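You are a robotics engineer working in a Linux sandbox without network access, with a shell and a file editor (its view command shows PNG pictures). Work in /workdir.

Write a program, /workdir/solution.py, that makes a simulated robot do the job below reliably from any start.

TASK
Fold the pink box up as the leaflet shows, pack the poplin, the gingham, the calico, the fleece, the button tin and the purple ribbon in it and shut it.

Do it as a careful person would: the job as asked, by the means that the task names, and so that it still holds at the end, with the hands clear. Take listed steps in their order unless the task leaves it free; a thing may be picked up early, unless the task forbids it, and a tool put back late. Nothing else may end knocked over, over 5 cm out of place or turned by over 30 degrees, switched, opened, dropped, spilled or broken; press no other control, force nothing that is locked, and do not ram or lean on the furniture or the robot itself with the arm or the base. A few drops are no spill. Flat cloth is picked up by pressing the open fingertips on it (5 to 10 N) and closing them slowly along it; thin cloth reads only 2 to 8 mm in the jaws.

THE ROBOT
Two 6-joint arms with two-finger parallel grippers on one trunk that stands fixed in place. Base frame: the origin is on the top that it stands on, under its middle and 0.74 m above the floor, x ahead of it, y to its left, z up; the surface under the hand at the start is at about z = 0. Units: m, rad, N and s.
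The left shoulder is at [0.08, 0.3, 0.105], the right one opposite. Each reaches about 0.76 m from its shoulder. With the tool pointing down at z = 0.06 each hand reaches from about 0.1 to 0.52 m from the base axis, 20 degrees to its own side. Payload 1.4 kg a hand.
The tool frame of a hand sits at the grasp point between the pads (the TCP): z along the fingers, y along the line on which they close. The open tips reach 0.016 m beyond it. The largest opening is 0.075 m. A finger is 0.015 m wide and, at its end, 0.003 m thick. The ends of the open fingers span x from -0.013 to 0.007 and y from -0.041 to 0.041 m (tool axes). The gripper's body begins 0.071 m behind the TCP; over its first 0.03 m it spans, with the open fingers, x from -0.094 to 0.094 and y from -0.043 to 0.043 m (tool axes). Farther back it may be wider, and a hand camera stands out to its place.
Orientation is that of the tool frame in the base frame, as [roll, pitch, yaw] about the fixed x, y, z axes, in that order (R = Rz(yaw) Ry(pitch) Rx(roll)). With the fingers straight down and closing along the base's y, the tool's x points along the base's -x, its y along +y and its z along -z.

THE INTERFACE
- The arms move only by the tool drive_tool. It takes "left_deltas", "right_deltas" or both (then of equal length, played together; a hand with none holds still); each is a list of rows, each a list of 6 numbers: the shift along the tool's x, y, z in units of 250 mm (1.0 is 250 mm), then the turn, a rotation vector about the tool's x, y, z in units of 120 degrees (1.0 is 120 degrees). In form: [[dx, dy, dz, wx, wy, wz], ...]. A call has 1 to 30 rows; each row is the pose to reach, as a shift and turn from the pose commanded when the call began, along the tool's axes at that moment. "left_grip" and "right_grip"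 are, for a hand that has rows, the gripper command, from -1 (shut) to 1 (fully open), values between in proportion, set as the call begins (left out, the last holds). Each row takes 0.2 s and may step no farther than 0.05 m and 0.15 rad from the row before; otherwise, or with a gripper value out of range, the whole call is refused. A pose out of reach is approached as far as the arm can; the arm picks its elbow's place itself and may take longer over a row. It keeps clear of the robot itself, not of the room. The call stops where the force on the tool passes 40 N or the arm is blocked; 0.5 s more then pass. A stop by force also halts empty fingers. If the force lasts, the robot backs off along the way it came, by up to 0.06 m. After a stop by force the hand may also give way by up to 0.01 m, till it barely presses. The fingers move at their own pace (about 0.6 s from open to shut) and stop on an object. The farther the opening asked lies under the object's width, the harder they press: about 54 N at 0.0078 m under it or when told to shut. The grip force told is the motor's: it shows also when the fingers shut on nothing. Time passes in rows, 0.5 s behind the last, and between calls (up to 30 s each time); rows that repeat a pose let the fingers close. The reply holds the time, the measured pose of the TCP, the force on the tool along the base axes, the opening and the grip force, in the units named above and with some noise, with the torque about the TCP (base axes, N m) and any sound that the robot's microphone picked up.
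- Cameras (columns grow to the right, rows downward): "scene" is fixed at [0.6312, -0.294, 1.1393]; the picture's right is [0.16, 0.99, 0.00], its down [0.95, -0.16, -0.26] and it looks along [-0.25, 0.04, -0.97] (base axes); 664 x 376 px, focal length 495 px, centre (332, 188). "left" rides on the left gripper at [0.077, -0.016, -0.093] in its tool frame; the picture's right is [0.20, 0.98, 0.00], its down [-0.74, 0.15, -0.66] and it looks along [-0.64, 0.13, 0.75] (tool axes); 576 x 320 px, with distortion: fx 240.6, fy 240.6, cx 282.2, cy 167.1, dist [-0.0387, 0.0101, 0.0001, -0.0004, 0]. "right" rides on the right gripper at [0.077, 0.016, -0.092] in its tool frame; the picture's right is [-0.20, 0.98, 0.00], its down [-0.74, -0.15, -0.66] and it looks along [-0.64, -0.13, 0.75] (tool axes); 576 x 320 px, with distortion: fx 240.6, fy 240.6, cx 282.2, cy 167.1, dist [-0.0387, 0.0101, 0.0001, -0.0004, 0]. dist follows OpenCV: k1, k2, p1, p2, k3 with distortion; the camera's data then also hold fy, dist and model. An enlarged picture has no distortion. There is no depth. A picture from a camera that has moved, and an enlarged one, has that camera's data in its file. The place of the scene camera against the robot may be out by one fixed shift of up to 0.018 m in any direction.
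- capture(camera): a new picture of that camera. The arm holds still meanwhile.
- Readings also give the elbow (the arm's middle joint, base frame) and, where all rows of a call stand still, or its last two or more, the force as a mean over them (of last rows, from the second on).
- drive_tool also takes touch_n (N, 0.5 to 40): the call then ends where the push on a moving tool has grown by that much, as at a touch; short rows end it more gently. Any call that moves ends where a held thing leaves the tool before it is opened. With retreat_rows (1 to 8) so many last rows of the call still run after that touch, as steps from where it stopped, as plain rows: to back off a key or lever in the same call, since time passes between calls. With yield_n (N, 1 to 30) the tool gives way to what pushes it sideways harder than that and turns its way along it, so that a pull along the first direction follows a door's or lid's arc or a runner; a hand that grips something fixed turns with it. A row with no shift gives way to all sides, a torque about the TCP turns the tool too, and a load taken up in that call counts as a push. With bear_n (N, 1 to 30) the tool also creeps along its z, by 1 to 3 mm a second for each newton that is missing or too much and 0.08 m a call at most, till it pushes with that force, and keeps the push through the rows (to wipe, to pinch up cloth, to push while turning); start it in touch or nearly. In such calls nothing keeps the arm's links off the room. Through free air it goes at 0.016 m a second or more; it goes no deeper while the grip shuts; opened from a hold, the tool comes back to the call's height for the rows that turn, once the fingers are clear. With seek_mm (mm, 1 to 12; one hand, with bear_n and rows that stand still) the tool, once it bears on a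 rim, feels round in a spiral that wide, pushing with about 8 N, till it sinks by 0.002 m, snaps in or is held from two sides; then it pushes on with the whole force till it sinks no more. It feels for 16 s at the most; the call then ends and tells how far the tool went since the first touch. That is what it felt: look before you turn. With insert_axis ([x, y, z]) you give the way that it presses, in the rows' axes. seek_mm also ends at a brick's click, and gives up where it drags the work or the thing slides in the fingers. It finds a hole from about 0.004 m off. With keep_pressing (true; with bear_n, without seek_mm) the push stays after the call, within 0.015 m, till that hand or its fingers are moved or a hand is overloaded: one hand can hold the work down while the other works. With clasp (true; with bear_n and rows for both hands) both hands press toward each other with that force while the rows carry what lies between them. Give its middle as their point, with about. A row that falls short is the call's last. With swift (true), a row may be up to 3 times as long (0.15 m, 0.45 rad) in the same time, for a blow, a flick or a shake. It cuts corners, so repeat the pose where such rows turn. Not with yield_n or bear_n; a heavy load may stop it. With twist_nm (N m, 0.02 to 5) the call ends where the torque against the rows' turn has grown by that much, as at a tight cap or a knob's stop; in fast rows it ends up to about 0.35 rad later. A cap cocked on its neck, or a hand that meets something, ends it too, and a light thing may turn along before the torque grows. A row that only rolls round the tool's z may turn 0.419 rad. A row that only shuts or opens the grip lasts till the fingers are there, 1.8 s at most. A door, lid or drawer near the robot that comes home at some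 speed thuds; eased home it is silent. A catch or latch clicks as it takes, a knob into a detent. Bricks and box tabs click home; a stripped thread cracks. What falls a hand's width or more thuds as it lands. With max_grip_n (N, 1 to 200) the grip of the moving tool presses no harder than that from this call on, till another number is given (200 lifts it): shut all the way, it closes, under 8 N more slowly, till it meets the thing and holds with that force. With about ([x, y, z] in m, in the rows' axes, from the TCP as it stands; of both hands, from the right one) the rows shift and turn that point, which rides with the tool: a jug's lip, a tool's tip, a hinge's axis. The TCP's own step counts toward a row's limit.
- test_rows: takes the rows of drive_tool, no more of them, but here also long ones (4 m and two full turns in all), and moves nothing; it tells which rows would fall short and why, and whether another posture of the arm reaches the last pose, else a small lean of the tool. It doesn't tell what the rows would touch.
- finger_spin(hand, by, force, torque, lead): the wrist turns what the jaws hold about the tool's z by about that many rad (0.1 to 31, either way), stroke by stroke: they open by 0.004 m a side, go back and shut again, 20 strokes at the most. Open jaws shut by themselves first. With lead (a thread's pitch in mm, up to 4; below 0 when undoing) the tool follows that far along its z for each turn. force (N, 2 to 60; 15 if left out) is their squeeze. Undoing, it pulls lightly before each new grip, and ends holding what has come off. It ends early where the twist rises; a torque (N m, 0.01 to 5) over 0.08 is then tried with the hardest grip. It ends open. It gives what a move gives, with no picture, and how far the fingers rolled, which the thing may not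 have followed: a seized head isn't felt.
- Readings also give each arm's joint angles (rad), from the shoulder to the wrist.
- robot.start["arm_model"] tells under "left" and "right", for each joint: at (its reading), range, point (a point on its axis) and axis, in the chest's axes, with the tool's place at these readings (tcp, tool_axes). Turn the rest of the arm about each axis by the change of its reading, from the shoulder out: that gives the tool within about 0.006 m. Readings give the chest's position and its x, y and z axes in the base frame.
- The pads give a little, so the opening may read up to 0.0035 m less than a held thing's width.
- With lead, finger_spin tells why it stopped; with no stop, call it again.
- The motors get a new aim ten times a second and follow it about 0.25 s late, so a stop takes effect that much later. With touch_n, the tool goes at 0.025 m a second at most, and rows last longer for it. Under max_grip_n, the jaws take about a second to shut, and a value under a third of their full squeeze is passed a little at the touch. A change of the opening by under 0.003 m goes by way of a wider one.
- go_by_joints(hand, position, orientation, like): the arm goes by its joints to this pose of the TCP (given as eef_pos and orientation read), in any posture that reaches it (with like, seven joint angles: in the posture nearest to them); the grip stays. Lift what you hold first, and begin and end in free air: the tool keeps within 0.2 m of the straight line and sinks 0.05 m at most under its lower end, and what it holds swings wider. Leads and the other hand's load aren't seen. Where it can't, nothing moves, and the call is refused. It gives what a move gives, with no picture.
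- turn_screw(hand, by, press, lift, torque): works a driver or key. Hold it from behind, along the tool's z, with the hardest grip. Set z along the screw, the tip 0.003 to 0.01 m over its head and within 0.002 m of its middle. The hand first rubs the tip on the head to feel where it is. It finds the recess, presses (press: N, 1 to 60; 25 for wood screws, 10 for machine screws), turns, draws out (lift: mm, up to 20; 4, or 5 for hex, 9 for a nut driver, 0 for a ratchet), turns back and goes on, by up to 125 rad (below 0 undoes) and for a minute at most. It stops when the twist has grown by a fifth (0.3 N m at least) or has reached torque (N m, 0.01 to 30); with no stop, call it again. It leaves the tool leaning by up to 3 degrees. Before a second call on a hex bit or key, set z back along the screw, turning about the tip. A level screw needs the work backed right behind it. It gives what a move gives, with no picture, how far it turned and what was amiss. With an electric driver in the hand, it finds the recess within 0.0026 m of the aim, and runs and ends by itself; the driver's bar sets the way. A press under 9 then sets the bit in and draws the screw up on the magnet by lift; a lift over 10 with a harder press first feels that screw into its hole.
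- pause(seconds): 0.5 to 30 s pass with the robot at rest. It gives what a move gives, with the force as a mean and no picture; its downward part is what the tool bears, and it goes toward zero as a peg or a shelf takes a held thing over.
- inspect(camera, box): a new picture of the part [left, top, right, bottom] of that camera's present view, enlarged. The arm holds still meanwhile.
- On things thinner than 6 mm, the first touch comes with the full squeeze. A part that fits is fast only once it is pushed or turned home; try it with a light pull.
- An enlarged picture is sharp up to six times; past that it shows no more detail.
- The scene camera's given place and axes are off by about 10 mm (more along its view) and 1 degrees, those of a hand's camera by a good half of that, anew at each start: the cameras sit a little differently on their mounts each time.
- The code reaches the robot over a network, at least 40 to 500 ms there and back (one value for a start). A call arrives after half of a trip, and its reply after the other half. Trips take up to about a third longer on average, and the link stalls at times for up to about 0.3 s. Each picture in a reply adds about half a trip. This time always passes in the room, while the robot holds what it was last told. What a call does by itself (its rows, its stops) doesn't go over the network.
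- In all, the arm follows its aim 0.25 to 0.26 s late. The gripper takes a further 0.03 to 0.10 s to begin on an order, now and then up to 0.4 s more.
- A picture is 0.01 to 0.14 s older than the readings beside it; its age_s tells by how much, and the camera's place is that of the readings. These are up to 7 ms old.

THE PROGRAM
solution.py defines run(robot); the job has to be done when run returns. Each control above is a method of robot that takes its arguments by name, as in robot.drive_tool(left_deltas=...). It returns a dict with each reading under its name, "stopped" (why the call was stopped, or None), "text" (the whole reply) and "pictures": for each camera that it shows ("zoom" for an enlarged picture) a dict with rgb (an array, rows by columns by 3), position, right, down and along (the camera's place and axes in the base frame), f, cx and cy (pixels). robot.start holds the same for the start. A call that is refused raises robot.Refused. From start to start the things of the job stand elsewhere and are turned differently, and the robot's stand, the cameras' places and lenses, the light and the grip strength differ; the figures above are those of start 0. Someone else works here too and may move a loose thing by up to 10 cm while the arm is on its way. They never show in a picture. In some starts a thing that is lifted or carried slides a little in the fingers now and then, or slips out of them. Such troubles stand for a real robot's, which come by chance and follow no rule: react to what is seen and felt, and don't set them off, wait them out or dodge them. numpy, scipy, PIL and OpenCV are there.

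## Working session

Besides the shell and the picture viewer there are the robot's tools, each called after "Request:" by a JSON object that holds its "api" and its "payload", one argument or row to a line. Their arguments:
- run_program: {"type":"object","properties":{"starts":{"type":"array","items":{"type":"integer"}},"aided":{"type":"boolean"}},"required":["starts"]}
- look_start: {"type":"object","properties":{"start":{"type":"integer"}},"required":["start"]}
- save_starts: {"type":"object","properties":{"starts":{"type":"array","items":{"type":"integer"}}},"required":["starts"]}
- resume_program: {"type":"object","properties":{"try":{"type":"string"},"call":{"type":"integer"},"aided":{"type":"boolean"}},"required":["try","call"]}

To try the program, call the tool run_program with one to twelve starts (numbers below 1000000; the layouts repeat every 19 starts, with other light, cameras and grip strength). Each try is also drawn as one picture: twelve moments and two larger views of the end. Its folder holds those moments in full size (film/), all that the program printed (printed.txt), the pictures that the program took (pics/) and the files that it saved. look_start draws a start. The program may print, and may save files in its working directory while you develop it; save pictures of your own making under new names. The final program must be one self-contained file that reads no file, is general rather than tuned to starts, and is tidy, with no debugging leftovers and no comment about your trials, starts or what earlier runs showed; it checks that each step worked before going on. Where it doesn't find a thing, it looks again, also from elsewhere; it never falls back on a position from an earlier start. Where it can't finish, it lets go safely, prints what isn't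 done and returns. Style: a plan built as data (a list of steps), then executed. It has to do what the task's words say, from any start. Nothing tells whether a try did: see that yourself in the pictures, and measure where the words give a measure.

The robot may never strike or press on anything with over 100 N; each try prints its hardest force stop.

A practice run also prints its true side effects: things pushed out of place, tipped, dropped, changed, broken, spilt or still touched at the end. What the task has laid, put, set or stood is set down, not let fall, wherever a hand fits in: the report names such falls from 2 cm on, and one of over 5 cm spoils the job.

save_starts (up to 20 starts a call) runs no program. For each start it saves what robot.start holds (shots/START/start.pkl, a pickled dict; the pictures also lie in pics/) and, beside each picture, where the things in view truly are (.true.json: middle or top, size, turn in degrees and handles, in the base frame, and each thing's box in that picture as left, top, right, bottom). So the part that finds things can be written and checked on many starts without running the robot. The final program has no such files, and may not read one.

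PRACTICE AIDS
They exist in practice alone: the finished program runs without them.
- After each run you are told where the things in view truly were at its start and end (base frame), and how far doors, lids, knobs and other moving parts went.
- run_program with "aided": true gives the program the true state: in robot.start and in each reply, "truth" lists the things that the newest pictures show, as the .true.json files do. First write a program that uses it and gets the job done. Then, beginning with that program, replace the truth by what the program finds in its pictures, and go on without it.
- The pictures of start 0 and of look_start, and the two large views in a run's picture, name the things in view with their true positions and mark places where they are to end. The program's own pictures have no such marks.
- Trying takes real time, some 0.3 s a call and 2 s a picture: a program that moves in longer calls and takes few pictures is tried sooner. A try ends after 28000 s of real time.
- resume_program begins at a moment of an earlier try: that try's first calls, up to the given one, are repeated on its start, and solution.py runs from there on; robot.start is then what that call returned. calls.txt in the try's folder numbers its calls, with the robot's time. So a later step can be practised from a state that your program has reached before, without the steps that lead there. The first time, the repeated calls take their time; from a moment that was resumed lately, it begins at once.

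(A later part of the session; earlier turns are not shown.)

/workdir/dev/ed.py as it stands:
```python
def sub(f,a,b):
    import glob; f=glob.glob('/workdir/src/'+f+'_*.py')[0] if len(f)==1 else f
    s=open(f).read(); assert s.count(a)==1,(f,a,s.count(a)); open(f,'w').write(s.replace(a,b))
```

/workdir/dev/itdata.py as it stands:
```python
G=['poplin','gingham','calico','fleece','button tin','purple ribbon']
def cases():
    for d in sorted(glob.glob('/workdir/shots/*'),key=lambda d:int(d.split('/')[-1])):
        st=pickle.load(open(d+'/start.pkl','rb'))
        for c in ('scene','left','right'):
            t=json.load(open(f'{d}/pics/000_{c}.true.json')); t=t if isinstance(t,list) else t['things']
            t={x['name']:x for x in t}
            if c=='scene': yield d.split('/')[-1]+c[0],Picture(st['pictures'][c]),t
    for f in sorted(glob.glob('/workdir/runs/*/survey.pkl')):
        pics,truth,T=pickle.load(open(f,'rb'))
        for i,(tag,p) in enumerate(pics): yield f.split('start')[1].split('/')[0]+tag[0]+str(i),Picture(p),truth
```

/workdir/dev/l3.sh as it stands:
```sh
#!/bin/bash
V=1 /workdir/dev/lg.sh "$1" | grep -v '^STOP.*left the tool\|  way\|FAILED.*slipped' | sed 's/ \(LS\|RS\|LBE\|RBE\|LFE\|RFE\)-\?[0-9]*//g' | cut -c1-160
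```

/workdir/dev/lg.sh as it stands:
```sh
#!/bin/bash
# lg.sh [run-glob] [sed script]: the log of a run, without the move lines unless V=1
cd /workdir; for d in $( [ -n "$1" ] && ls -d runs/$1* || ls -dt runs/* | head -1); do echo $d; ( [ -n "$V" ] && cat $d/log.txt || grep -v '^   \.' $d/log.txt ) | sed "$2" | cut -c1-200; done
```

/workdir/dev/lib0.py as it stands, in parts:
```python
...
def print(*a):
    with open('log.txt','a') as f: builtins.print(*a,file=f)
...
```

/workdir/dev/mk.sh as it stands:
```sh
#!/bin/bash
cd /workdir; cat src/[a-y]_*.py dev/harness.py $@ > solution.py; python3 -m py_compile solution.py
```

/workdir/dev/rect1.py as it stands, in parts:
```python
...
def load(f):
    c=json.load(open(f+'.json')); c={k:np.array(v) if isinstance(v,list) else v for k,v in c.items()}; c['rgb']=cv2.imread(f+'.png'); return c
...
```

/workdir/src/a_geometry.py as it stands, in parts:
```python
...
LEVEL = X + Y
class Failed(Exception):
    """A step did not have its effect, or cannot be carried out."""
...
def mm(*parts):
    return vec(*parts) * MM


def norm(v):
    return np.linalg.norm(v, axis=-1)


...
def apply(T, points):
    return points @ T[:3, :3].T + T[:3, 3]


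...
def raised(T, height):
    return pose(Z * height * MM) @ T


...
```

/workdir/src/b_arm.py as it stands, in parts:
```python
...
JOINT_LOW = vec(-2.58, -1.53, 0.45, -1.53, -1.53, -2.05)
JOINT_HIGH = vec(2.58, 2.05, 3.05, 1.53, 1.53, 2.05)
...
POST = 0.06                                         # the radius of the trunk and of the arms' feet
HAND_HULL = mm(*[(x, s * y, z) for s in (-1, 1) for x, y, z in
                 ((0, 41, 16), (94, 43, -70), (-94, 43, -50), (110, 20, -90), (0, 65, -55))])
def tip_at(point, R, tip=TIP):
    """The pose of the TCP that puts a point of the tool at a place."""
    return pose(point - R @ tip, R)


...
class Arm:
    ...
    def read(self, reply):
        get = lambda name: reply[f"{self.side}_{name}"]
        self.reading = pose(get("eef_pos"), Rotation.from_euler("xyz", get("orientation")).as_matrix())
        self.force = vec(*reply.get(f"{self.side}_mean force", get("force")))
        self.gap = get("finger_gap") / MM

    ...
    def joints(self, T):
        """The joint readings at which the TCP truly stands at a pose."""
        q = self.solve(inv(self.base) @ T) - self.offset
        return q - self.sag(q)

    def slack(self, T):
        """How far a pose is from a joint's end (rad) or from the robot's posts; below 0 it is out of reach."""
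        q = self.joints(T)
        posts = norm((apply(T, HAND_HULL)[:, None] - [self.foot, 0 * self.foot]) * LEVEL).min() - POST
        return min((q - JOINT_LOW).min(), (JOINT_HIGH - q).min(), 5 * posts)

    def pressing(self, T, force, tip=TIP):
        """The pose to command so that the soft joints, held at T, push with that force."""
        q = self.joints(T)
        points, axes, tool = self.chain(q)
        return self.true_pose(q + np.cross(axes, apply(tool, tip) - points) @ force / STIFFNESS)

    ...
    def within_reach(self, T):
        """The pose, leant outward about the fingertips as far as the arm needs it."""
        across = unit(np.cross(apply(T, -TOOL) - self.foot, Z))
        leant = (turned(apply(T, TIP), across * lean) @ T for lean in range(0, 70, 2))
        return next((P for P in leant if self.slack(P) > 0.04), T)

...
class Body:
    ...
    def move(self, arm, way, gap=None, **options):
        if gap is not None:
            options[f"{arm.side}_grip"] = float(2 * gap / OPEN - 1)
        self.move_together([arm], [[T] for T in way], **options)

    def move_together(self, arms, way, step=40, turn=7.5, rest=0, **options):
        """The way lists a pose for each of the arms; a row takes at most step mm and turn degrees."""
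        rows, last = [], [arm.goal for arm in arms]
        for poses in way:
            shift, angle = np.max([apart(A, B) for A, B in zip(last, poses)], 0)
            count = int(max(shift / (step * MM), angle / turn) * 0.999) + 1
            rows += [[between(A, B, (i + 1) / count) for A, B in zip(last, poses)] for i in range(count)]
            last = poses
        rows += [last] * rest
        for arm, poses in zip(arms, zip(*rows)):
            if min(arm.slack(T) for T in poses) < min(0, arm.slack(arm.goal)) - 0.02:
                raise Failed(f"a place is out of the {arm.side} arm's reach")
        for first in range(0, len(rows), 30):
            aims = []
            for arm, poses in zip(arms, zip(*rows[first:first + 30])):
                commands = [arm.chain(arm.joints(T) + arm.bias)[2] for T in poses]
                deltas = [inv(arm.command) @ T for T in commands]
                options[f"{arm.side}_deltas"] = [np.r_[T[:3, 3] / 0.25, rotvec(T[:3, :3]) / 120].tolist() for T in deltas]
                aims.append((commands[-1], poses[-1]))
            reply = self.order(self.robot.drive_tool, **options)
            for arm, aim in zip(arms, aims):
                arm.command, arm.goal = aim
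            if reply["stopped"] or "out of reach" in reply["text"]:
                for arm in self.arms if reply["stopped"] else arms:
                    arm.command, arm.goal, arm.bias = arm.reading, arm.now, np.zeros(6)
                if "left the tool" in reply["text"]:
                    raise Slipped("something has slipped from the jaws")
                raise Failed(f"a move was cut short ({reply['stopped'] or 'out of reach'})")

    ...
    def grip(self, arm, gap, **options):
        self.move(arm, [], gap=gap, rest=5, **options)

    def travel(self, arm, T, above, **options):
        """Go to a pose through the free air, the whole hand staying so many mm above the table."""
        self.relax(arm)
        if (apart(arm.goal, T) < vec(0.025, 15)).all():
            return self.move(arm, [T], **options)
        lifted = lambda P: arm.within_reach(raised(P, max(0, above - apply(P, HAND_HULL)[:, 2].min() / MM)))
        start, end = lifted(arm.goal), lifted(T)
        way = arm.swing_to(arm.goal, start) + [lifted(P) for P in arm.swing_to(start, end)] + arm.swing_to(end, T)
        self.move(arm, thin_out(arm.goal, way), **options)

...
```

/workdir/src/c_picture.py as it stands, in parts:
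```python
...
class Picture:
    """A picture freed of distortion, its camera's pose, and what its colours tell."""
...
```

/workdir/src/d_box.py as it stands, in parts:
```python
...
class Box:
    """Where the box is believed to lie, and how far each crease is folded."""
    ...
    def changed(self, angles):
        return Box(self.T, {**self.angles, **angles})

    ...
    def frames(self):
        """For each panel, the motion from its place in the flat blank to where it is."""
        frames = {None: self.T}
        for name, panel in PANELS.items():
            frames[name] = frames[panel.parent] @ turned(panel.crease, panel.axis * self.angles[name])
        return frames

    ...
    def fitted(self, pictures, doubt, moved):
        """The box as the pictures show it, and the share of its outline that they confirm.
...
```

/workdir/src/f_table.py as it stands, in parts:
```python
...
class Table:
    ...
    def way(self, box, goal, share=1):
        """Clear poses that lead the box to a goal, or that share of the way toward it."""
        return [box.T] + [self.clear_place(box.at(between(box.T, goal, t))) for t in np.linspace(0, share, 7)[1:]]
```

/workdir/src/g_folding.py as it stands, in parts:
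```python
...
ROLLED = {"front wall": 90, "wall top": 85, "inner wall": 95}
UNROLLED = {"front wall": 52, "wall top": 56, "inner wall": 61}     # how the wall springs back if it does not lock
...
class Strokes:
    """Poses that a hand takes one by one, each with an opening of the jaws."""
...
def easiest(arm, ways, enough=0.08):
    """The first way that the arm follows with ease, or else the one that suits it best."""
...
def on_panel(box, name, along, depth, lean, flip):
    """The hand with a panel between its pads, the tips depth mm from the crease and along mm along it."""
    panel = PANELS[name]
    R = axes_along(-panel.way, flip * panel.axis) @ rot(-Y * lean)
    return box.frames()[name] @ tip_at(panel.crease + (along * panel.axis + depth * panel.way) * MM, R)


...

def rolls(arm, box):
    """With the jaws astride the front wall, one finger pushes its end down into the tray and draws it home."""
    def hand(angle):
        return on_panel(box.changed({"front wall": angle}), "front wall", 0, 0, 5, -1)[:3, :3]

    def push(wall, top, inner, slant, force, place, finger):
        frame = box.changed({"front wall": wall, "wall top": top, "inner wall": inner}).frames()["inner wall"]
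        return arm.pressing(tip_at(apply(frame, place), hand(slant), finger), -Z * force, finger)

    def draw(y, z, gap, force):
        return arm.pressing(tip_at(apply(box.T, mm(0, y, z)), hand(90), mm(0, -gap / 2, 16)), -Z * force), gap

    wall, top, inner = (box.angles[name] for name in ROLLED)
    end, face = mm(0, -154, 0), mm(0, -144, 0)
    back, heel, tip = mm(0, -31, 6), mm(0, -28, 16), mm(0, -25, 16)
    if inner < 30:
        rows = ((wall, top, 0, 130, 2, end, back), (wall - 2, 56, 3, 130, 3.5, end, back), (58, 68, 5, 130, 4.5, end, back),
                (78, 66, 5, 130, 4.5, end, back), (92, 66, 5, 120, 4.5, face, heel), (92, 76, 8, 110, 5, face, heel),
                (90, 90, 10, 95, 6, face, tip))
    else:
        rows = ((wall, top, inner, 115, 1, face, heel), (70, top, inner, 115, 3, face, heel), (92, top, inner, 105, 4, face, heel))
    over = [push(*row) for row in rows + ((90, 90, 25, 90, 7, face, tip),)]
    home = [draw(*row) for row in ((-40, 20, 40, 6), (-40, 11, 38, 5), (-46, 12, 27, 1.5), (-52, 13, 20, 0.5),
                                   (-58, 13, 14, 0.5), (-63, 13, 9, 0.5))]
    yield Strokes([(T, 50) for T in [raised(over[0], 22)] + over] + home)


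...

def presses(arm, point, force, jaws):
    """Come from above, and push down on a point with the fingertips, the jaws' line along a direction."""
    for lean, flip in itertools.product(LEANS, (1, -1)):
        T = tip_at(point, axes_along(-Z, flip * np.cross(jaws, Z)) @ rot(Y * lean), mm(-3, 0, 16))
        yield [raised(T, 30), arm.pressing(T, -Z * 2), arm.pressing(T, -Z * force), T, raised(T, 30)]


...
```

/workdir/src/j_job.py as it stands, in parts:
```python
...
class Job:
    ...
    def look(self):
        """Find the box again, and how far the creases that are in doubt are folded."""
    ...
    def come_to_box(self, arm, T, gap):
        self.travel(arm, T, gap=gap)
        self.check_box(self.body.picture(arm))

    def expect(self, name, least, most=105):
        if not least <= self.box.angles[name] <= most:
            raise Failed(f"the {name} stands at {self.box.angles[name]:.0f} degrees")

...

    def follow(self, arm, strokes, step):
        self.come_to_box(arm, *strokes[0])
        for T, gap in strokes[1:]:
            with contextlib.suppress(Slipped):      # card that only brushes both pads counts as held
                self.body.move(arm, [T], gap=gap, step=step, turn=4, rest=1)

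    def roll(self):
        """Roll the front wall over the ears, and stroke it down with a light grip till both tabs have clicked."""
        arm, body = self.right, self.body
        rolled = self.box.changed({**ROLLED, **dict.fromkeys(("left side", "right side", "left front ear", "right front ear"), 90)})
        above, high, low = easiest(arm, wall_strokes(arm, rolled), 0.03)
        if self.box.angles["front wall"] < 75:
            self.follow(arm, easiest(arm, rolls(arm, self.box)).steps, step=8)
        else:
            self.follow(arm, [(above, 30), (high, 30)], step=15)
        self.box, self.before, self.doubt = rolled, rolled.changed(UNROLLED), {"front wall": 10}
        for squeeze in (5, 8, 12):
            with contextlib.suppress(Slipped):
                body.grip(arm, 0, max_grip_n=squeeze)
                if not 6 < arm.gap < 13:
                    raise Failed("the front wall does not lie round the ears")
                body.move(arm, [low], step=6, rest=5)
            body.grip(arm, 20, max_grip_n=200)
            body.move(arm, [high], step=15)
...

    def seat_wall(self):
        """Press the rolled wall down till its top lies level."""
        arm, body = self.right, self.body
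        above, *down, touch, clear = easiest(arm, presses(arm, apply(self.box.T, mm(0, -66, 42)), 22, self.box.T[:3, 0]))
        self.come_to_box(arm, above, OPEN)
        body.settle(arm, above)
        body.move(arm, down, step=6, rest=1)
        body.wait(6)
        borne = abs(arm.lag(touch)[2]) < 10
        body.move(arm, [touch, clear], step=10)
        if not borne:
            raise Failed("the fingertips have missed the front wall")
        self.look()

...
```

View /tmp/s.png

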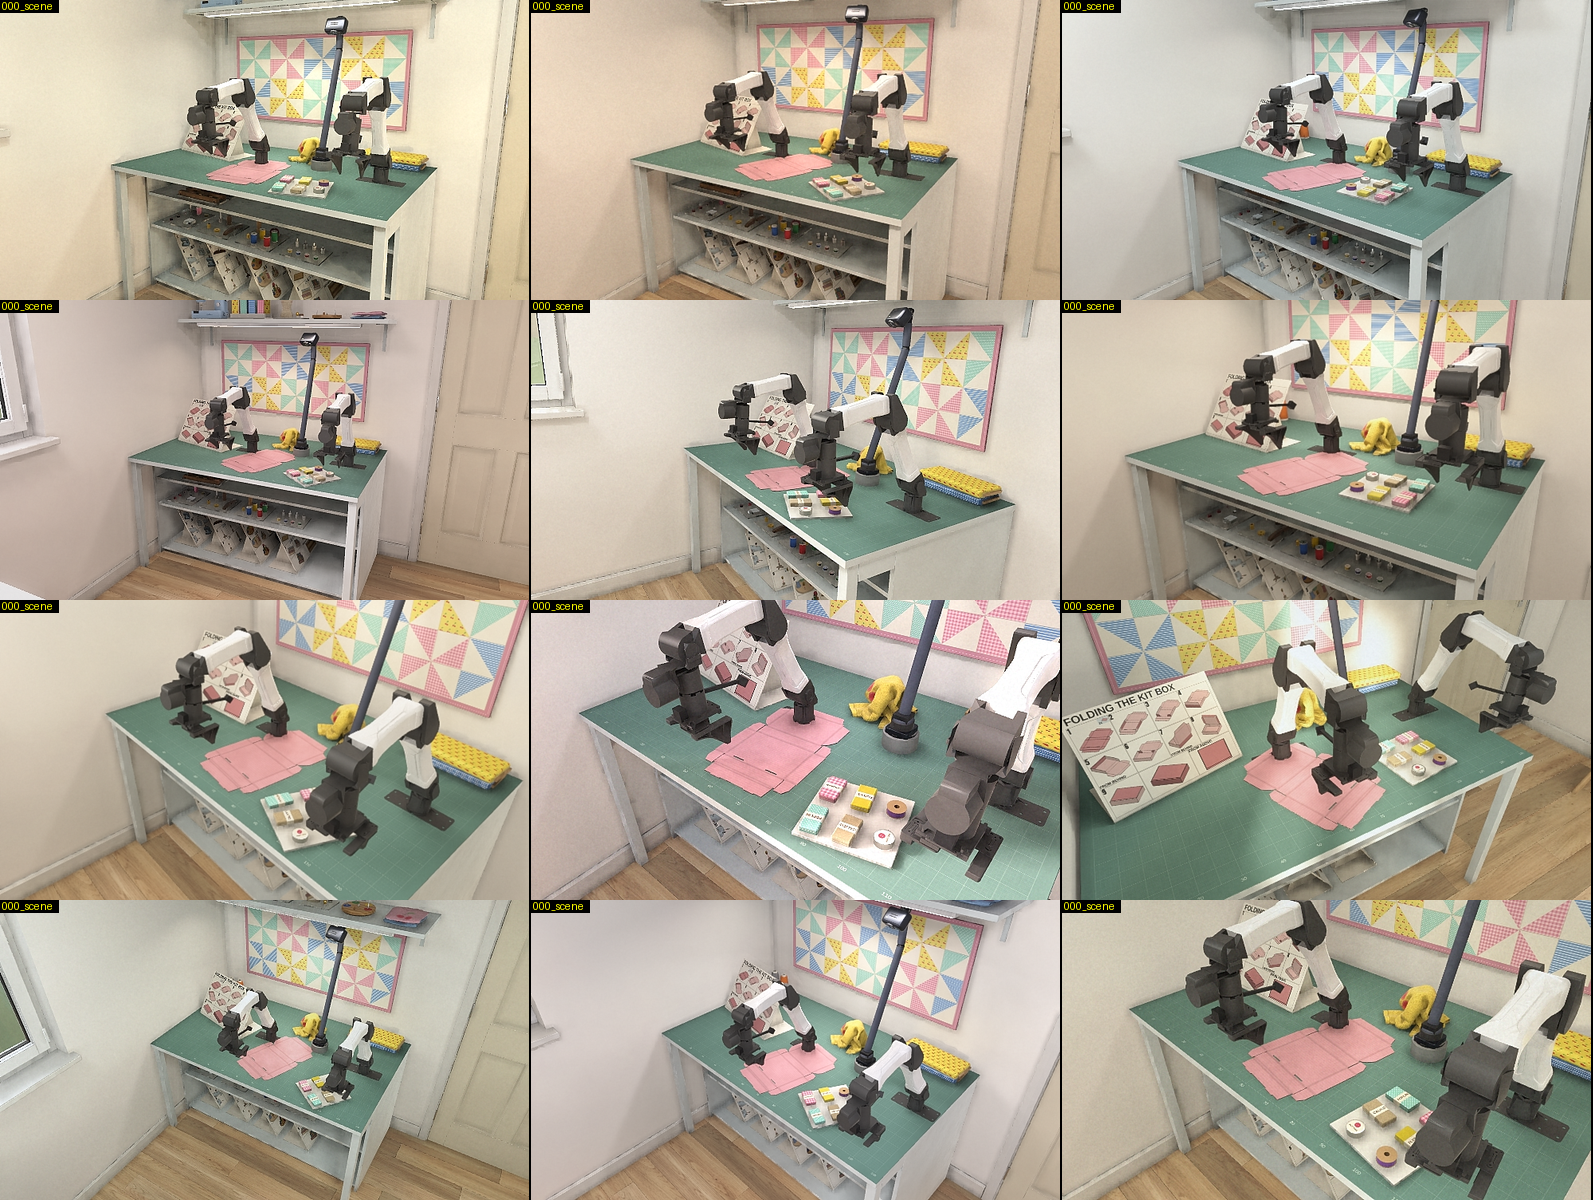

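```bash
cd /workdir && cat dev/ed.py dev/load.py dev/t3.py | head -50; awk '/^== 17/{p=1} /^== 19/{p=0} p' runs/086_start27/log.txt | grep 'see\|==\|FAIL' | cut -c1-150 | head -50
```

```text
def sub(f,a,b):
    import glob; f=glob.glob('/workdir/src/'+f+'_*.py')[0] if len(f)==1 else f
    s=open(f).read(); assert s.count(a)==1,(f,a,s.count(a)); open(f,'w').write(s.replace(a,b))
import glob,pickle,json,time,sys
for _f in sorted(glob.glob('/workdir/src/[a-y]_*.py')): exec(compile(open(_f).read(),_f,'exec'))
np.set_printoptions(precision=2,suppress=True,linewidth=200)
exec(open('/workdir/dev/load.py').read()); exec(open('/workdir/dev/itdata.py').read())
for tag,p,t in cases():
    if tag[-1]=='s' and int(tag[:-1])>18:
        T,s=find_blank(p); b,sh=Box(T).fitted([p],{},5); print(tag,'%.2f %.2f %.0f %.0f'%(s,sh,norm(b.T[:2,3]-t['pink box']['centre'][:2])*1e3,wrap(yaw_of(b.T)-t['pink box']['yaw'])),end=' | ')
== 17 fold the left wing call 651 t 1304.5
   .see 654 poplin 0.21 (460 94 8) 60 d (140 94) | T ('(270 71 16)', 113.0, 0)
  see 654 poplin 0.21 (460 93 8) 60 d (-1 -1) | T ('(270 71 16)', 113.0, 0)
   .see 654 gingham 0.23 (297 -241 8) 142 d (-23 -241) | T ('(232 177 16)', 108.0, 0)
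  see 654 gingham 0.23 (298 -243 3) 150 d (1 -2) | T ('(232 177 16)', 108.0, 0)
   .see 654 calico 0.13 (538 283 8) 23 d (218 283) | T ('(343 98 16)', 107.0, 0)
   .see 654 fleece 0.89 (303 208 8) 112 d (-17 208) | T ('(305 204 16)', 112.0, 0)
  see 654 fleece 0.89 (304 208 8) 112 d (1 1) | T ('(305 204 16)', 112.0, 0)
   .see 654 button tin 0.28 (255 -79 8) 135 d (-65 -79) | T ('(414 130 17)', 110.0, 0)
  see 654 button tin 0.28 (253 -78 3) 135 d (-2 1) | T ('(414 130 17)', 110.0, 0)
   .see 654 purple ribbon 0.05 (364 398 8) -15 d (44 398) | T ('(380 224 17)', 110.0, 0)
   .see 657 poplin 0.71 (267 76 8) 112 d (-93 -44) | T ('(270 71 16)', 113.0, 0)
  see 657 poplin 0.72 (266 76 8) 112 d (-1 -1) | T ('(270 71 16)', 113.0, 0)
   .see 657 gingham 0.07 (238 184 8) 105 d (-122 64) | T ('(232 177 16)', 108.0, 0)
   .see 657 calico 0.64 (336 105 8) 105 d (-24 -15) | T ('(343 98 16)', 107.0, 0)
  see 657 calico 0.64 (335 106 8) 105 d (-1 1) | T ('(343 98 16)', 107.0, 0)
   .see 657 button tin 0.35 (414 136 8) 105 d (54 16) | T ('(414 130 17)', 110.0, 0)
  see 657 button tin 0.38 (413 136 8) 105 d (-1 -1) | T ('(414 130 17)', 110.0, 0)
   .see 657 purple ribbon 0.58 (378 229 8) -15 d (18 109) | T ('(380 224 17)', 110.0, 0)
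  see 657 purple ribbon 0.60 (377 230 8) -15 d (-1 1) | T ('(380 224 17)', 110.0, 0)
   .see 660 gingham 0.77 (228 182 8) 105 d (-12 62) | T ('(232 177 16)', 108.0, 0)
  see 660 gingham 0.77 (229 182 8) 105 d (1 1) | T ('(232 177 16)', 108.0, 0)
   .see 660 button tin 0.25 (234 214 8) 15 d (-6 94) | T ('(414 130 17)', 110.0, 0)
  see 660 button tin 0.22 (224 217 8) -60 d (-10 2) | T ('(414 130 17)', 110.0, 0)
   .see 663 button tin 0.29 (243 206 8) 105 d (-117 -44) | T ('(414 130 17)', 110.0, 0)
  see 663 button tin 0.27 (244 206 8) 105 d (1 -1) | T ('(414 130 17)', 110.0, 0)
   .see 666 button tin 0.25 (212 218 8) 90 d (-28 -32) | T ('(414 130 17)', 110.0, 0)
  see 666 button tin 0.23 (212 219 8) 90 d (1 1) | T ('(414 130 17)', 110.0, 0)
   .see 669 button tin 0.44 (411 136 8) 105 d (51 136) | T ('(414 130 17)', 110.0, 0)
  see 669 button tin 0.41 (412 136 8) 105 d (1 -1) | T ('(414 130 17)', 110.0, 0)
   .see 674 poplin 0.90 (268 74 8) 112 d (2 -2) | T ('(270 71 16)', 113.0, 0)
  see 674 poplin 0.90 (267 74 8) 112 d (-1 -1) | T ('(270 71 16)', 113.0, 0)
  see 683 poplin 0.74 (320 -232 52) 0 d (1 1) | T ('(321 -237 60)', 0.0, 0)
   .see 690 poplin 0.83 (321 -232 3) 0 d (3 1) | T ('(321 -237 11)', 0.0, 0)
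  see 690 poplin 0.84 (320 -232 3) 0 d (-1 -1) | T ('(321 -237 11)', 0.0, 0)
== 18 pack the poplin call 691 t 1380.8
   .see 695 gingham 0.82 (226 178 8) 105 d (-3 -5) | T ('(232 177 16)', 108.0, 0)
  see 695 gingham 0.85 (227 178 8) 105 d (1 1) | T ('(232 177 16)', 108.0, 0)
  see 706 gingham 0.61 (321 -234 51) 7 d (4 -1) | T ('(319 -237 61)', 2.0, 1)
   .see 713 gingham 0.40 (315 -230 19) 0 d (-3 3) | T ('(319 -237 27)', 2.0, 0)
  see 713 gingham 0.40 (314 -231 19) 0 d (-1 -1) | T ('(319 -237 27)', 2.0, 0)
```

```bash
cd /workdir && cat > /tmp/e.py <<'EOF'
exec(open('/workdir/dev/ed.py').read())
# travel: posts only count for planning
sub('b','''    def slack(self, T):
        """How far a pose is from a joint's end (rad) or from the robot's posts; below 0 it is out of reach."""
        q = self.joints(T)
        posts = norm((apply(T, HAND_HULL)[:, None] - [self.foot, 0 * self.foot]) * LEVEL).min() - POST
        return min((q - JOINT_LOW).min(), (JOINT_HIGH - q).min(), 5 * posts)
''','''    def reserve(self, T):
        """How far the joints are from their ends (rad) at a pose; below 0 it is out of reach."""
        q = self.joints(T)
        return min((q - JOINT_LOW).min(), (JOINT_HIGH - q).min())

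    def slack(self, T):
        """The reserve, or less where the hand comes near the robot's own posts."""
        posts = norm((apply(T, HAND_HULL)[:, None] - [self.foot, 0 * self.foot]) * LEVEL).min() - POST
        return min(self.reserve(T), 5 * posts)
''')
sub('b','if self.slack(P) > 0.04), T)','if self.reserve(P) > 0.04), T)')
sub('b','if min(arm.slack(T) for T in poses) < min(0, arm.slack(arm.goal)) - 0.02:','if min(arm.reserve(T) for T in poses) < min(0, arm.reserve(arm.goal)) - 0.02:')
# roll
s=open('/workdir/src/g_folding.py').read()
a,b=s.index('def rolls('),s.index('def presses(')
s=s[:a]+'''def rolls(arm, box):
    """With the jaws astride the front wall, one finger pushes its end down into the tray and draws it near."""
    def hand(angle):
        return on_panel(box.changed({"front wall": angle}), "front wall", 0, 0, 5, -1)[:3, :3]

    def push(wall, top, inner, slant, force, place, finger):
        frame = box.changed({"front wall": wall, "wall top": top, "inner wall": inner}).frames()["inner wall"]
        return arm.pressing(tip_at(apply(frame, place), hand(slant), finger), -Z * force, finger), 50

    def draw(y, z, gap, force):
        return arm.pressing(tip_at(apply(box.T, mm(0, y, z)), hand(90), mm(0, -gap / 2, 16)), -Z * force), gap

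    wall, top, inner = (box.angles[name] for name in ROLLED)
    end, face = mm(0, -154, 0), mm(0, -144, 0)
    back, heel, tip = mm(0, -31, 6), mm(0, -28, 16), mm(0, -25, 16)
    over = [push(*row) for row in (
        (wall, top, 0, 130, 2, end, back), (wall - 2, 56, 3, 130, 3.5, end, back), (58, 68, 5, 130, 4.5, end, back),
        (78, 66, 5, 130, 4.5, end, back), (92, 66, 5, 120, 4.5, face, heel), (92, 76, 8, 110, 5, face, heel),
        (90, 90, 10, 95, 6, face, tip), (90, 90, 25, 90, 7, face, tip))]
    near = [draw(*row) for row in ((-40, 20, 38, 7), (-43, 16, 32, 8), (-47, 11, 27, 8), (-50, 6, 24, 8), (-50, 6, 24, 12),
                                   (-50, 8, 24, 0), (-58, 10, 15, 0))]
    yield Strokes([(raised(over[0][0], 22), 50)] + over + near)


'''+s[b:]
open('/workdir/src/g_folding.py','w').write(s)
s=open('/workdir/src/j_job.py').read()
a,b=s.index('    def follow('),s.index('    def seat_wall(')
s=s[:a]+'''    def follow(self, arm, strokes, step):
        self.come_to_box(arm, *strokes[0])
        for T, gap in strokes[1:]:
            self.body.brush(arm, T, gap, step=step, turn=4, rest=1)

    def roll(self):
        """Roll the front wall over the ears, and squeeze it till its tabs have dropped into their slots."""
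        arm, body = self.right, self.body
        rolled = self.box.changed({**ROLLED, **dict.fromkeys(("left side", "right side", "left front ear", "right front ear"), 90)})
        self.follow(arm, easiest(arm, rolls(arm, self.box)).steps, step=8)
        self.box, self.before, self.doubt = rolled, rolled.changed(UNROLLED), {"front wall": 10}
        for squeeze in (7, 20, 7, 7):
            body.brush(arm, arm.now, 0, max_grip_n=squeeze, rest=6)
            thickness = arm.gap
            body.grip(arm, thickness + 5, max_grip_n=200)
        if not 6 < thickness < 11:
            raise Failed("the front wall does not lie round the ears")
        body.grip(arm, 22)
        body.move(arm, [raised(arm.goal, 50)], step=15)
        self.look()
        self.expect("front wall", 78)

'''+s[b:]
open('/workdir/src/j_job.py','w').write(s)
sub('b','''    def travel(self, arm, T, above''','''    def brush(self, arm, T, gap, **options):
        """Move on to a pose even if card that lay between both pads leaves them on the way."""
        for _ in range(3):
            with contextlib.suppress(Slipped):
                return self.move(arm, [T], gap=gap, **options)

    def travel(self, arm, T, above''')
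EOF
python3 /tmp/e.py; echo "ATTEMPTS=1; LAST=11; WATCH=('brush','grip')" > dev/x.py; dev/mk.sh dev/x.py; echo "ATTEMPTS=1; LAST=11" > dev/x.py; dev/mk.sh dev/x.py
cat > dev/t7.py <<'EOF'
# evaluate look fits offline: t7.py variant
exec(open('/workdir/dev/load.py').read())
cv2.setNumThreads(1)
V=sys.argv[1]
def pic(d):
    p=Picture(d)
    if V!='0':
        white=p.rgb.min(2)>225
        other={'a':-1,'b':-.25,'c':0}[V[0]]
        p.evidence=np.float32(np.where(p.pink,1,np.where(p.green,-1,np.where(white,0,other)))*(1-p.hidden))
    return p
out=[]
for f in sorted(glob.glob('/workdir/runs/08[46]*/fit_*.pkl')):
    d=pickle.load(open(f,'rb'))
    if d['by'] not in('look','<genexpr>') or not d['doubt']: continue
    if all(d['truth'][n] is None for n in d['doubt']) or list(d['doubt'])==['back wall']: continue
    b,sh=Box(d['T'],d['angles']).fitted([pic(p) for p in d['pics']],d['doubt'],d['moved'])
    for n in d['doubt']:
        if d['truth'][n] is not None: out.append((f[14:-4],n,d['angles'][n],b.angles[n],d['truth'][n],sh))
pickle.dump(out,open(f'/tmp/t7_{V}.pkl','wb'))
EOF
(export OMP_NUM_THREADS=1; (python3 dev/t7.py 0; python3 dev/t7.py a) & (python3 dev/t7.py b; python3 dev/t7.py c) ) > /tmp/t7.log 2>&1 &
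```

```text
(no output)
```

Request:
{"api": "resume_program", "payload": {
  "try": "086_start48",
  "call": 355,
  "aided": true
}}

```text
start 48: the program ran to its end; ended at 703 s after 27 calls; force stops 0; side effects: none; picture: runs/090_start48/film.png
truly, at the start (base frame, m): pink box middle [0.371, -0.375, 0.002], turned -161.0 degrees; poplin middle [0.372, 0.08, 0.016], turned -107.0 degrees; pink box inside top [0.371, -0.376, 0.003], turned -161.0 degrees; gingham middle [0.333, -0.025, 0.016], turned -112.0 degrees; calico middle [0.298, 0.107, 0.016], turned -113.0 degrees; fleece middle [0.259, 0.002, 0.016], turned -108.0 degrees; button tin middle [0.223, 0.128, 0.017], turned -110.0 degrees; purple ribbon middle [0.189, 0.034, 0.017], turned -110.0 degrees; pink box front wall middle [0.341, -0.288, 0.002], turned to -0.0 degrees (shut 90.0, open 0.0); pink box wall top middle [0.334, -0.267, 0.002], turned to -0.0 degrees (shut 90.0, open 0.0); pink box left front ear middle [0.455, -0.248, 0.002], turned to 0.0 degrees (shut 90.0, open 0.0); pink box inner wall middle [0.327, -0.246, 0.002], turned to 0.0 degrees (shut 90.0, open 0.0); pink box left side middle [0.485, -0.336, 0.002], turned to 0.0 degrees (shut 90.0, open 0.0); pink box back wall middle [0.4, -0.461, 0.002], turned to -0.0 degrees (shut 90.0, open 0.0); pink box left back ear middle [0.514, -0.421, 0.002], turned to 0.0 degrees (shut 90.0, open 0.0); pink box right side middle [0.256, -0.414, 0.002], turned to 0.0 degrees (shut 90.0, open 0.0)
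truly, at the end (base frame, m): pink box middle [0.361, -0.416, 0.002], turned -170.0 degrees; poplin middle [0.372, 0.08, 0.016], turned -107.0 degrees; pink box inside top [0.361, -0.417, 0.003], turned -170.0 degrees; gingham middle [0.333, -0.025, 0.016], turned -112.0 degrees; calico middle [0.298, 0.107, 0.016], turned -113.0 degrees; fleece middle [0.259, 0.002, 0.016], turned -108.0 degrees; button tin middle [0.223, 0.128, 0.017], turned -110.0 degrees; purple ribbon middle [0.189, 0.034, 0.017], turned -110.0 degrees; pink box front wall middle [0.346, -0.333, 0.017], turned to 51.8 degrees (shut 90.0, open 0.0); pink box wall top middle [0.343, -0.321, 0.036], turned to 25.6 degrees (shut 90.0, open 0.0); pink box inner wall middle [0.346, -0.337, 0.048], turned to 75.2 degrees (shut 90.0, open 0.0); pink box right side middle [0.261, -0.434, 0.021], turned to 88.8 degrees (shut 90.0, open 0.0); pink box left side middle [0.461, -0.397, 0.021], turned to 89.0 degrees (shut 90.0, open 0.0); pink box back wall middle [0.378, -0.505, 0.002], turned to -0.0 degrees (shut 90.0, open 0.0); pink box right back ear middle [0.272, -0.524, 0.021], turned to -14.4 degrees (shut 90.0, open 0.0); pink box left back ear middle [0.483, -0.484, 0.021], turned to -15.4 degrees (shut 90.0, open 0.0)
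truly, parts that move: pink box front wall turns from 90 (shut) to 0 (open) degrees: -0 at the start, -0.2 to 90.8 on the way, 51.8 at the end; pink box wall top turns from 90 (shut) to 0 (open) degrees: -0 at the start, -0 to 98.4 on the way, 25.6 at the end; pink box left front ear turns from 90 (shut) to 0 (open) degrees: 0 at the start, -31.2 to 151.8 on the way, 88.7 at the end; pink box inner wall turns from 90 (shut) to 0 (open) degrees: 0 at the start, 0 to 135.2 on the way, 75.2 at the end; pink box left side turns from 90 (shut) to 0 (open) degrees: 0 at the start, 0 to 148.8 on the way, 89 at the end; pink box back wall turns from 90 (shut) to 0 (open) degrees: -0 at the start, -1.4 to 1.4 on the way, -0 at the end; pink box left back ear turns from 90 (shut) to 0 (open) degrees: 0 at the start, -31.9 to 0.3 on the way, -15.4 at the end; pink box right side turns from 90 (shut) to 0 (open) degrees: 0 at the start, 0 to 148.4 on the way, 88.8 at the end
```

```bash
cd /workdir; dev/l3.sh; cat /tmp/t7.log; ls /tmp/t7_*
```

```text
runs/090_start48
resumed 086_start48/state_662.0_0.3175.pkl 662.0
  chk 359 0.76 d6/0.2 E[358 -406 -171.8] | T[361 -403 -171.0 0] FW48 WT42
   . 360 brush r tip (-1 -125 85) lag (1 -1 1) F (-0 0 -0) gap 49.9 T[361 -403 -171.0 0] FW48 WT42
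   . 361 brush r tip (-2 -113 84) lag (1 -6 7) F (1 -2 2) gap 49.8 T[361 -404 -171.0 0] FW50 WT52 IW2
   . 362 brush r tip (-2 -98 80) lag (2 -9 10) F (-0 0 3) gap 49.8 T[361 -404 -171.0 0] FW52 WT66 IW5
   . 363 brush r tip (-2 -76 75) lag (2 -9 11) F (-0 -2 4) gap 49.8 T[361 -404 -171.0 0] FW68 WT70 IW6
   . 364 brush r tip (-2 -64 64) lag (-0 -5 8) F (-2 -0 4) gap 49.8 T[361 -404 -171.0 0] FW85 WT74 IW6
   . 365 brush r tip (-3 -63 53) lag (-2 -2 7) F (0 -0 4) gap 49.9 T[361 -404 -171.0 0] FW88 WT82 IW8
   . 366 brush r tip (-3 -64 38) lag (-5 3 8) F (-1 1 5) gap 49.9 T[361 -404 -171.0 0] FW90 WT94 IW8
   . 367 brush r tip (-3 -65 32) lag (-7 6 12) F (-0 0 7) gap 49.9 T[361 -404 -171.0 0] FW91 WT98 IW13
   . 368 brush r tip (-3 -58 26) lag (-6 3 17) F (-0 -1 8) gap 37.9 T[361 -401 -171.0 0] FW91 WT98 IW23
   . 369 brush r tip (-2 -57 17) lag (-7 4 14) F (0 -1 7) gap 32.1 T[360 -399 -171.0 0] FW91 WT98 IW34
   . 370 brush r tip (-1 -62 9) lag (-5 1 10) F (0 -1 6) gap 24.6 T[359 -397 -171.0 0] FW90 WT98 IW55
   . 371 brush r tip (-0 -65 2) lag (-5 0 9) F (1 -1 4) gap 28.1 T[358 -395 -171.0 0] FW86 WT8 IW128
   . 372 brush r tip (-0 -64 2) lag (-7 2 14) F (-1 0 10) gap 27.4 T[358 -395 -171.0 0] FW86 WT4 IW132
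   . 373 brush r tip (3 -63 6) lag (3 -1 -2) F (0 -0 -1) gap 27.4 T[355 -396 -171.0 1] FW86 WT4 IW132
   . 374 brush r tip (3 -65 8) lag (3 0 -2) F (1 1 -0) gap 27.0 T[354 -395 -172.0 0] FW87 IW135
   . 375 brush r tip (3 -65 8) lag (0 0 0) F (-0 0 -0) gap 29.4 T[354 -395 -172.0 2] FW84 WT19 IW118
   . 376 grip r tip (3 -65 8) lag (0 0 0) F (-0 -0 0) gap 35.2 T[360 -410 -169.0 1] FW58 WT25 IW82
   . 377 brush r tip (3 -65 8) lag (0 0 0) F (0 0 0) gap 34.9 T[360 -410 -169.0 1] FW57 WT25 IW82
   . 378 grip r tip (4 -65 8) lag (1 0 -0) F (-1 -0 -0) gap 40.0 T[360 -412 -169.0 0] FW53 WT25 IW76
   . 379 brush r tip (4 -65 8) lag (0 -0 0) F (0 -0 0) gap 32.9 T[361 -416 -169.0 0] FW52 WT26 IW75
   . 380 grip r tip (4 -65 8) lag (1 -0 0) F (-0 -0 0) gap 37.9 T[361 -416 -169.0 0] FW52 WT26 IW75
   . 381 brush r tip (5 -65 8) lag (0 -0 0) F (-0 -0 0) gap 32.3 T[361 -416 -170.0 0] FW52 WT26 IW75
   . 382 grip r tip (5 -65 8) lag (0 -0 0) F (-0 -0 -0) gap 37.4 T[361 -416 -170.0 0] FW52 WT26 IW75
FAILED 382 roll the front wall does not lie round the ears
Trace roll:1507 < carry_out:1774 <run_path>.Failed: the front wall does not lie round the ears
/tmp/t7_0.pkl
/tmp/t7_a.pkl
/tmp/t7_b.pkl
/tmp/t7_c.pkl
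```

```bash
cd /workdir && cat > /tmp/e.py <<'EOF'
exec(open('/workdir/dev/ed.py').read())
sub('g','''((-40, 20, 38, 7), (-43, 16, 32, 8), (-47, 11, 27, 8), (-50, 6, 24, 8), (-50, 6, 24, 12),
                                   (-50, 8, 24, 0), (-58, 10, 15, 0))''','''((-40, 20, 38, 7), (-45, 18, 30, 5), (-50, 16, 24, 4), (-55, 15, 19, 3), (-55, 6, 19, 7),
                                   (-55, 6, 19, 11), (-55, 8, 19, 0))''')
sub('b','''        for _ in range(3):
            with contextlib.suppress(Slipped):
                return self.move(arm, [T], gap=gap, **options)
''','''        for opening in (gap, None, None):
            with contextlib.suppress(Slipped):
                return self.move(arm, [T], gap=opening, **options)
''')
EOF
python3 /tmp/e.py; dev/mk.sh dev/x.py
cat > /tmp/r.py <<'EOF'
import pickle,numpy as np
for V in '0abc':
    o=pickle.load(open(f'/tmp/t7_{V}.pkl','rb')); o=[r for r in o if abs(r[2]-r[4])<25]
    print(V,len(o))
    for n in sorted({r[1] for r in o}):
        e=np.array([r[3]-r[4] for r in o if r[1]==n]); print('  %s %.1f±%.1f[%.0f,%.0f]'%(n,np.median(e),e.std(),e.min(),e.max()),end='')
    print(); print([(r[0],r[1],int(r[2]),int(r[3]),int(r[4])) for r in o if abs(r[3]-r[4])>11])
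EOF
python3 /tmp/r.py
```

```text
0 174
  back wall -0.6±7.3[-36,1]  flap -1.4±11.9[-9,24]  front wall 3.0±1.5[-3,4]  left back ear 1.4±0.8[-1,2]  left front ear -0.9±0.4[-2,-0]  left side 3.4±0.7[1,4]  left wing 0.9±6.5[-3,13]  lid 0.2±21.2[-72,10]  right back ear 1.6±1.8[0,8]  right front ear -2.0±0.9[-4,-0]  right side 4.3±8.4[3,44]  right wing 4.3±2.1[1,9]  wall top -4.3±2.6[-8,-1]
[('084_start6/fit_0537', 'flap', 88, 102, 89), ('086_start27/fit_0835', 'back wall', 33, 10, 46), ('086_start27/fit_0835', 'lid', 0, -50, 20), ('086_start27/fit_0835', 'left wing', 58, 58, 45), ('086_start39/fit_0461', 'flap', 88, 112, 88), ('086_start49/fit_0156', 'right side', 65, 109, 66)]
a 174
  back wall -0.6±7.3[-36,1]  flap -1.4±11.9[-9,24]  front wall 3.0±1.5[-3,4]  left back ear 1.4±0.8[-1,2]  left front ear -0.9±0.4[-2,-0]  left side 3.4±0.7[1,4]  left wing 0.9±6.5[-3,13]  lid 0.2±21.2[-72,10]  right back ear 1.6±1.8[0,8]  right front ear -2.0±0.9[-4,-0]  right side 4.3±8.4[3,44]  right wing 4.3±2.1[1,9]  wall top -4.3±2.6[-8,-1]
[('084_start6/fit_0537', 'flap', 88, 102, 89), ('086_start27/fit_0835', 'back wall', 33, 10, 46), ('086_start27/fit_0835', 'lid', 0, -50, 20), ('086_start27/fit_0835', 'left wing', 58, 58, 45), ('086_start39/fit_0461', 'flap', 88, 112, 88), ('086_start49/fit_0156', 'right side', 65, 109, 66)]
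b 174
  back wall -0.6±4.0[-20,1]  flap -0.3±9.7[-2,24]  front wall 3.0±1.5[-3,4]  left back ear 1.4±0.8[-1,2]  left front ear -0.9±0.4[-2,-0]  left side 3.4±0.7[1,4]  left wing 0.9±6.5[-3,13]  lid 0.3±5.0[-1,15]  right back ear 1.6±1.8[0,8]  right front ear -2.0±0.9[-4,-0]  right side 4.3±5.9[3,32]  right wing 4.2±4.2[1,19]  wall top -4.3±2.3[-8,-1]
[('086_start27/fit_0835', 'back wall', 33, 27, 46), ('086_start27/fit_0835', 'lid', 0, 36, 20), ('086_start27/fit_0835', 'left wing', 58, 58, 45), ('086_start27/fit_0835', 'right wing', 55, 69, 50), ('086_start39/fit_0461', 'flap', 88, 112, 88), ('086_start49/fit_0156', 'right side', 65, 98, 66)]
c 174
  back wall -0.6±4.0[-20,1]  flap -1.6±10.3[-3,24]  front wall 3.0±1.5[-3,4]  left back ear 1.4±0.8[-1,2]  left front ear -0.9±0.4[-2,-0]  left side 3.4±0.7[1,4]  left wing 0.9±6.5[-3,13]  lid 0.3±5.0[-2,15]  right back ear 1.6±1.8[0,8]  right front ear -2.0±0.9[-4,-0]  right side 4.3±0.9[1,5]  right wing 4.2±4.2[1,19]  wall top -4.3±2.3[-8,-1]
[('086_start27/fit_0835', 'back wall', 33, 27, 46), ('086_start27/fit_0835', 'lid', 0, 36, 20), ('086_start27/fit_0835', 'left wing', 58, 58, 45), ('086_start27/fit_0835', 'right wing', 55, 69, 50), ('086_start39/fit_0461', 'flap', 88, 112, 88)]
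```

Request:
{"api": "resume_program", "payload": {
  "try": "086_start48",
  "call": 355,
  "aided": true
}}

```text
start 48: the program ran to its end; ended at 704 s after 29 calls; force stops 0; side effects: kit box front is still touched; kit box inner is still touched; picture: runs/091_start48/film.png
truly, at the start (base frame, m): pink box middle [0.371, -0.375, 0.002], turned -161.0 degrees; poplin middle [0.372, 0.08, 0.016], turned -107.0 degrees; pink box inside top [0.371, -0.376, 0.003], turned -161.0 degrees; gingham middle [0.333, -0.025, 0.016], turned -112.0 degrees; calico middle [0.298, 0.107, 0.016], turned -113.0 degrees; fleece middle [0.259, 0.002, 0.016], turned -108.0 degrees; button tin middle [0.223, 0.128, 0.017], turned -110.0 degrees; purple ribbon middle [0.189, 0.034, 0.017], turned -110.0 degrees; pink box front wall middle [0.341, -0.288, 0.002], turned to -0.0 degrees (shut 90.0, open 0.0); pink box wall top middle [0.334, -0.267, 0.002], turned to -0.0 degrees (shut 90.0, open 0.0); pink box left front ear middle [0.455, -0.248, 0.002], turned to 0.0 degrees (shut 90.0, open 0.0); pink box inner wall middle [0.327, -0.246, 0.002], turned to 0.0 degrees (shut 90.0, open 0.0); pink box left side middle [0.485, -0.336, 0.002], turned to 0.0 degrees (shut 90.0, open 0.0); pink box back wall middle [0.4, -0.461, 0.002], turned to -0.0 degrees (shut 90.0, open 0.0); pink box left back ear middle [0.514, -0.421, 0.002], turned to 0.0 degrees (shut 90.0, open 0.0); pink box right side middle [0.256, -0.414, 0.002], turned to 0.0 degrees (shut 90.0, open 0.0)
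truly, at the end (base frame, m): pink box middle [0.361, -0.401, 0.002], turned -172.0 degrees; poplin middle [0.372, 0.08, 0.016], turned -107.0 degrees; pink box inside top [0.362, -0.403, 0.003], turned -172.0 degrees; gingham middle [0.333, -0.025, 0.016], turned -112.0 degrees; calico middle [0.298, 0.107, 0.016], turned -113.0 degrees; fleece middle [0.259, 0.002, 0.016], turned -108.0 degrees; button tin middle [0.223, 0.128, 0.017], turned -110.0 degrees; purple ribbon middle [0.189, 0.034, 0.017], turned -110.0 degrees; pink box wall top middle [0.351, -0.332, 0.04], turned to 94.0 degrees (shut 90.0, open 0.0); pink box inner wall middle [0.354, -0.347, 0.025], turned to 49.4 degrees (shut 90.0, open 0.0); pink box front wall middle [0.351, -0.33, 0.021], turned to 87.6 degrees (shut 90.0, open 0.0); pink box left side middle [0.462, -0.387, 0.021], turned to 89.9 degrees (shut 90.0, open 0.0); pink box right side middle [0.261, -0.416, 0.021], turned to 89.9 degrees (shut 90.0, open 0.0); pink box back wall middle [0.375, -0.492, 0.002], turned to 0.0 degrees (shut 90.0, open 0.0); pink box left back ear middle [0.481, -0.474, 0.021], turned to -15.4 degrees (shut 90.0, open 0.0); pink box right back ear middle [0.268, -0.506, 0.021], turned to -14.4 degrees (shut 90.0, open 0.0)
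truly, parts that move: pink box front wall turns from 90 (shut) to 0 (open) degrees: -0 at the start, -0 to 90.8 on the way, 87.6 at the end; pink box wall top turns from 90 (shut) to 0 (open) degrees: -0 at the start, -0 to 98.7 on the way, 94 at the end; pink box left front ear turns from 90 (shut) to 0 (open) degrees: 0 at the start, 0 to 92 on the way, 89.4 at the end; pink box inner wall turns from 90 (shut) to 0 (open) degrees: 0 at the start, 0 to 60.1 on the way, 49.4 at the end; pink box left side turns from 90 (shut) to 0 (open) degrees: 0 at the start, 0 to 90.4 on the way, 89.9 at the end; pink box back wall turns from 90 (shut) to 0 (open) degrees: -0 at the start, -0 to 0.2 on the way, 0 at the end; pink box left back ear turns from 90 (shut) to 0 (open) degrees: 0 at the start, -15.4 to 0 on the way, -15.4 at the end; pink box right side turns from 90 (shut) to 0 (open) degrees: 0 at the start, 0 to 90.5 on the way, 89.9 at the end
```

```bash
cd /workdir; dev/l3.sh | tail -n +11
```

```text
   . 367 brush r tip (-3 -65 31) lag (-7 6 12) F (-1 0 7) gap 49.9 T[361 -404 -171.0 0] FW91 WT98 IW14
   . 368 brush r tip (-3 -59 26) lag (-6 2 17) F (-1 -0 9) gap 37.9 T[361 -401 -171.0 0] FW91 WT99 IW23
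   . 369 brush r tip (-3 -58 25) lag (-6 4 15) F (0 -1 8) gap 30.0 T[360 -399 -171.0 0] FW91 WT99 IW25
   . 370 brush r tip (-3 -60 24) lag (-5 3 15) F (-1 -0 9) gap 24.8 T[360 -400 -171.0 0] FW91 WT98 IW34
   . 371 brush r tip (-3 -61 25) lag (0 0 0) F (-1 -0 -0) gap 16.5 T[360 -402 -171.0 0] FW90 WT98 IW55
   . 372 brush r tip (-2 -59 26) lag (0 0 0) F (3 -0 3) gap 21.5 T[360 -404 -171.0 0] FW88 WT95 IW47
   . 373 brush r tip (-3 -61 25) lag (-5 5 15) F (-1 1 10) gap 19.2 T[360 -404 -171.0 0] FW88 WT98 IW47
   . 374 brush r tip (-3 -61 15) lag (-7 6 20) F (1 1 12) gap 19.6 T[361 -403 -171.0 0] FW88 WT98 IW58
   . 375 brush r tip (-4 -61 13) lag (-10 7 24) F (1 0 16) gap 19.9 T[361 -403 -171.0 0] FW88 WT98 IW58
   . 376 brush r tip (-4 -60 15) lag (-4 4 7) F (-1 -0 5) gap 19.9 T[361 -403 -171.0 0] FW88 WT98 IW58
   . 377 brush r tip (-4 -60 15) lag (-0 0 0) F (0 -0 1) gap 20.1 T[361 -403 -171.0 0] FW88 WT98 IW59
   . 378 grip r tip (-5 -59 16) lag (-1 1 1) F (-0 0 2) gap 25.3 T[361 -401 -172.0 0] FW88 WT96 IW50
   . 379 brush r tip (-5 -59 16) lag (0 0 0) F (0 0 1) gap 19.1 T[361 -403 -172.0 0] FW88 WT97 IW60
   . 380 grip r tip (-5 -59 16) lag (0 -0 0) F (1 -0 1) gap 24.4 T[361 -402 -172.0 0] FW88 WT96 IW53
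   . 381 brush r tip (-5 -59 17) lag (0 0 1) F (0 -0 0) gap 20.3 T[361 -403 -172.0 0] FW88 WT97 IW58
   . 382 grip r tip (-5 -58 17) lag (-0 1 1) F (1 0 1) gap 25.5 T[361 -403 -172.0 0] FW88 WT95 IW50
   . 383 brush r tip (-5 -58 17) lag (-0 -0 0) F (1 -1 1) gap 21.5 T[362 -403 -172.0 0] FW88 WT97 IW55
   . 384 grip r tip (-5 -59 17) lag (-0 -1 0) F (0 0 1) gap 26.8 T[361 -401 -172.0 0] FW88 WT94 IW49
FAILED 384 roll the front wall does not lie round the ears
Trace roll:1507 < carry_out:1774 <run_path>.Failed: the front wall does not lie round the ears
```

```bash
cd /workdir && cat > /tmp/e.py <<'EOF'
exec(open('/workdir/dev/ed.py').read())
sub('g','''((-40, 20, 38, 7), (-45, 18, 30, 5), (-50, 16, 24, 4), (-55, 15, 19, 3), (-55, 6, 19, 7),
                                   (-55, 6, 19, 11), (-55, 8, 19, 0))''','''((-40, 20, 38, 7), (-44, 17, 31, 7), (-50, 13, 23, 7), (-50, 9, 23, 10), (-50, 10, 23, 0))''')
sub('j','''        for squeeze in (7, 20, 7, 7):
            body.brush(arm, arm.now, 0, max_grip_n=squeeze, rest=6)
            thickness = arm.gap
            body.grip(arm, thickness + 5, max_grip_n=200)
''','''        for _ in range(3):
            body.brush(arm, arm.now, 0, rest=8)
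            thickness = arm.gap
            body.grip(arm, 14)
''')
EOF
python3 /tmp/e.py; dev/mk.sh dev/x.py
```

```text
(no output)
```

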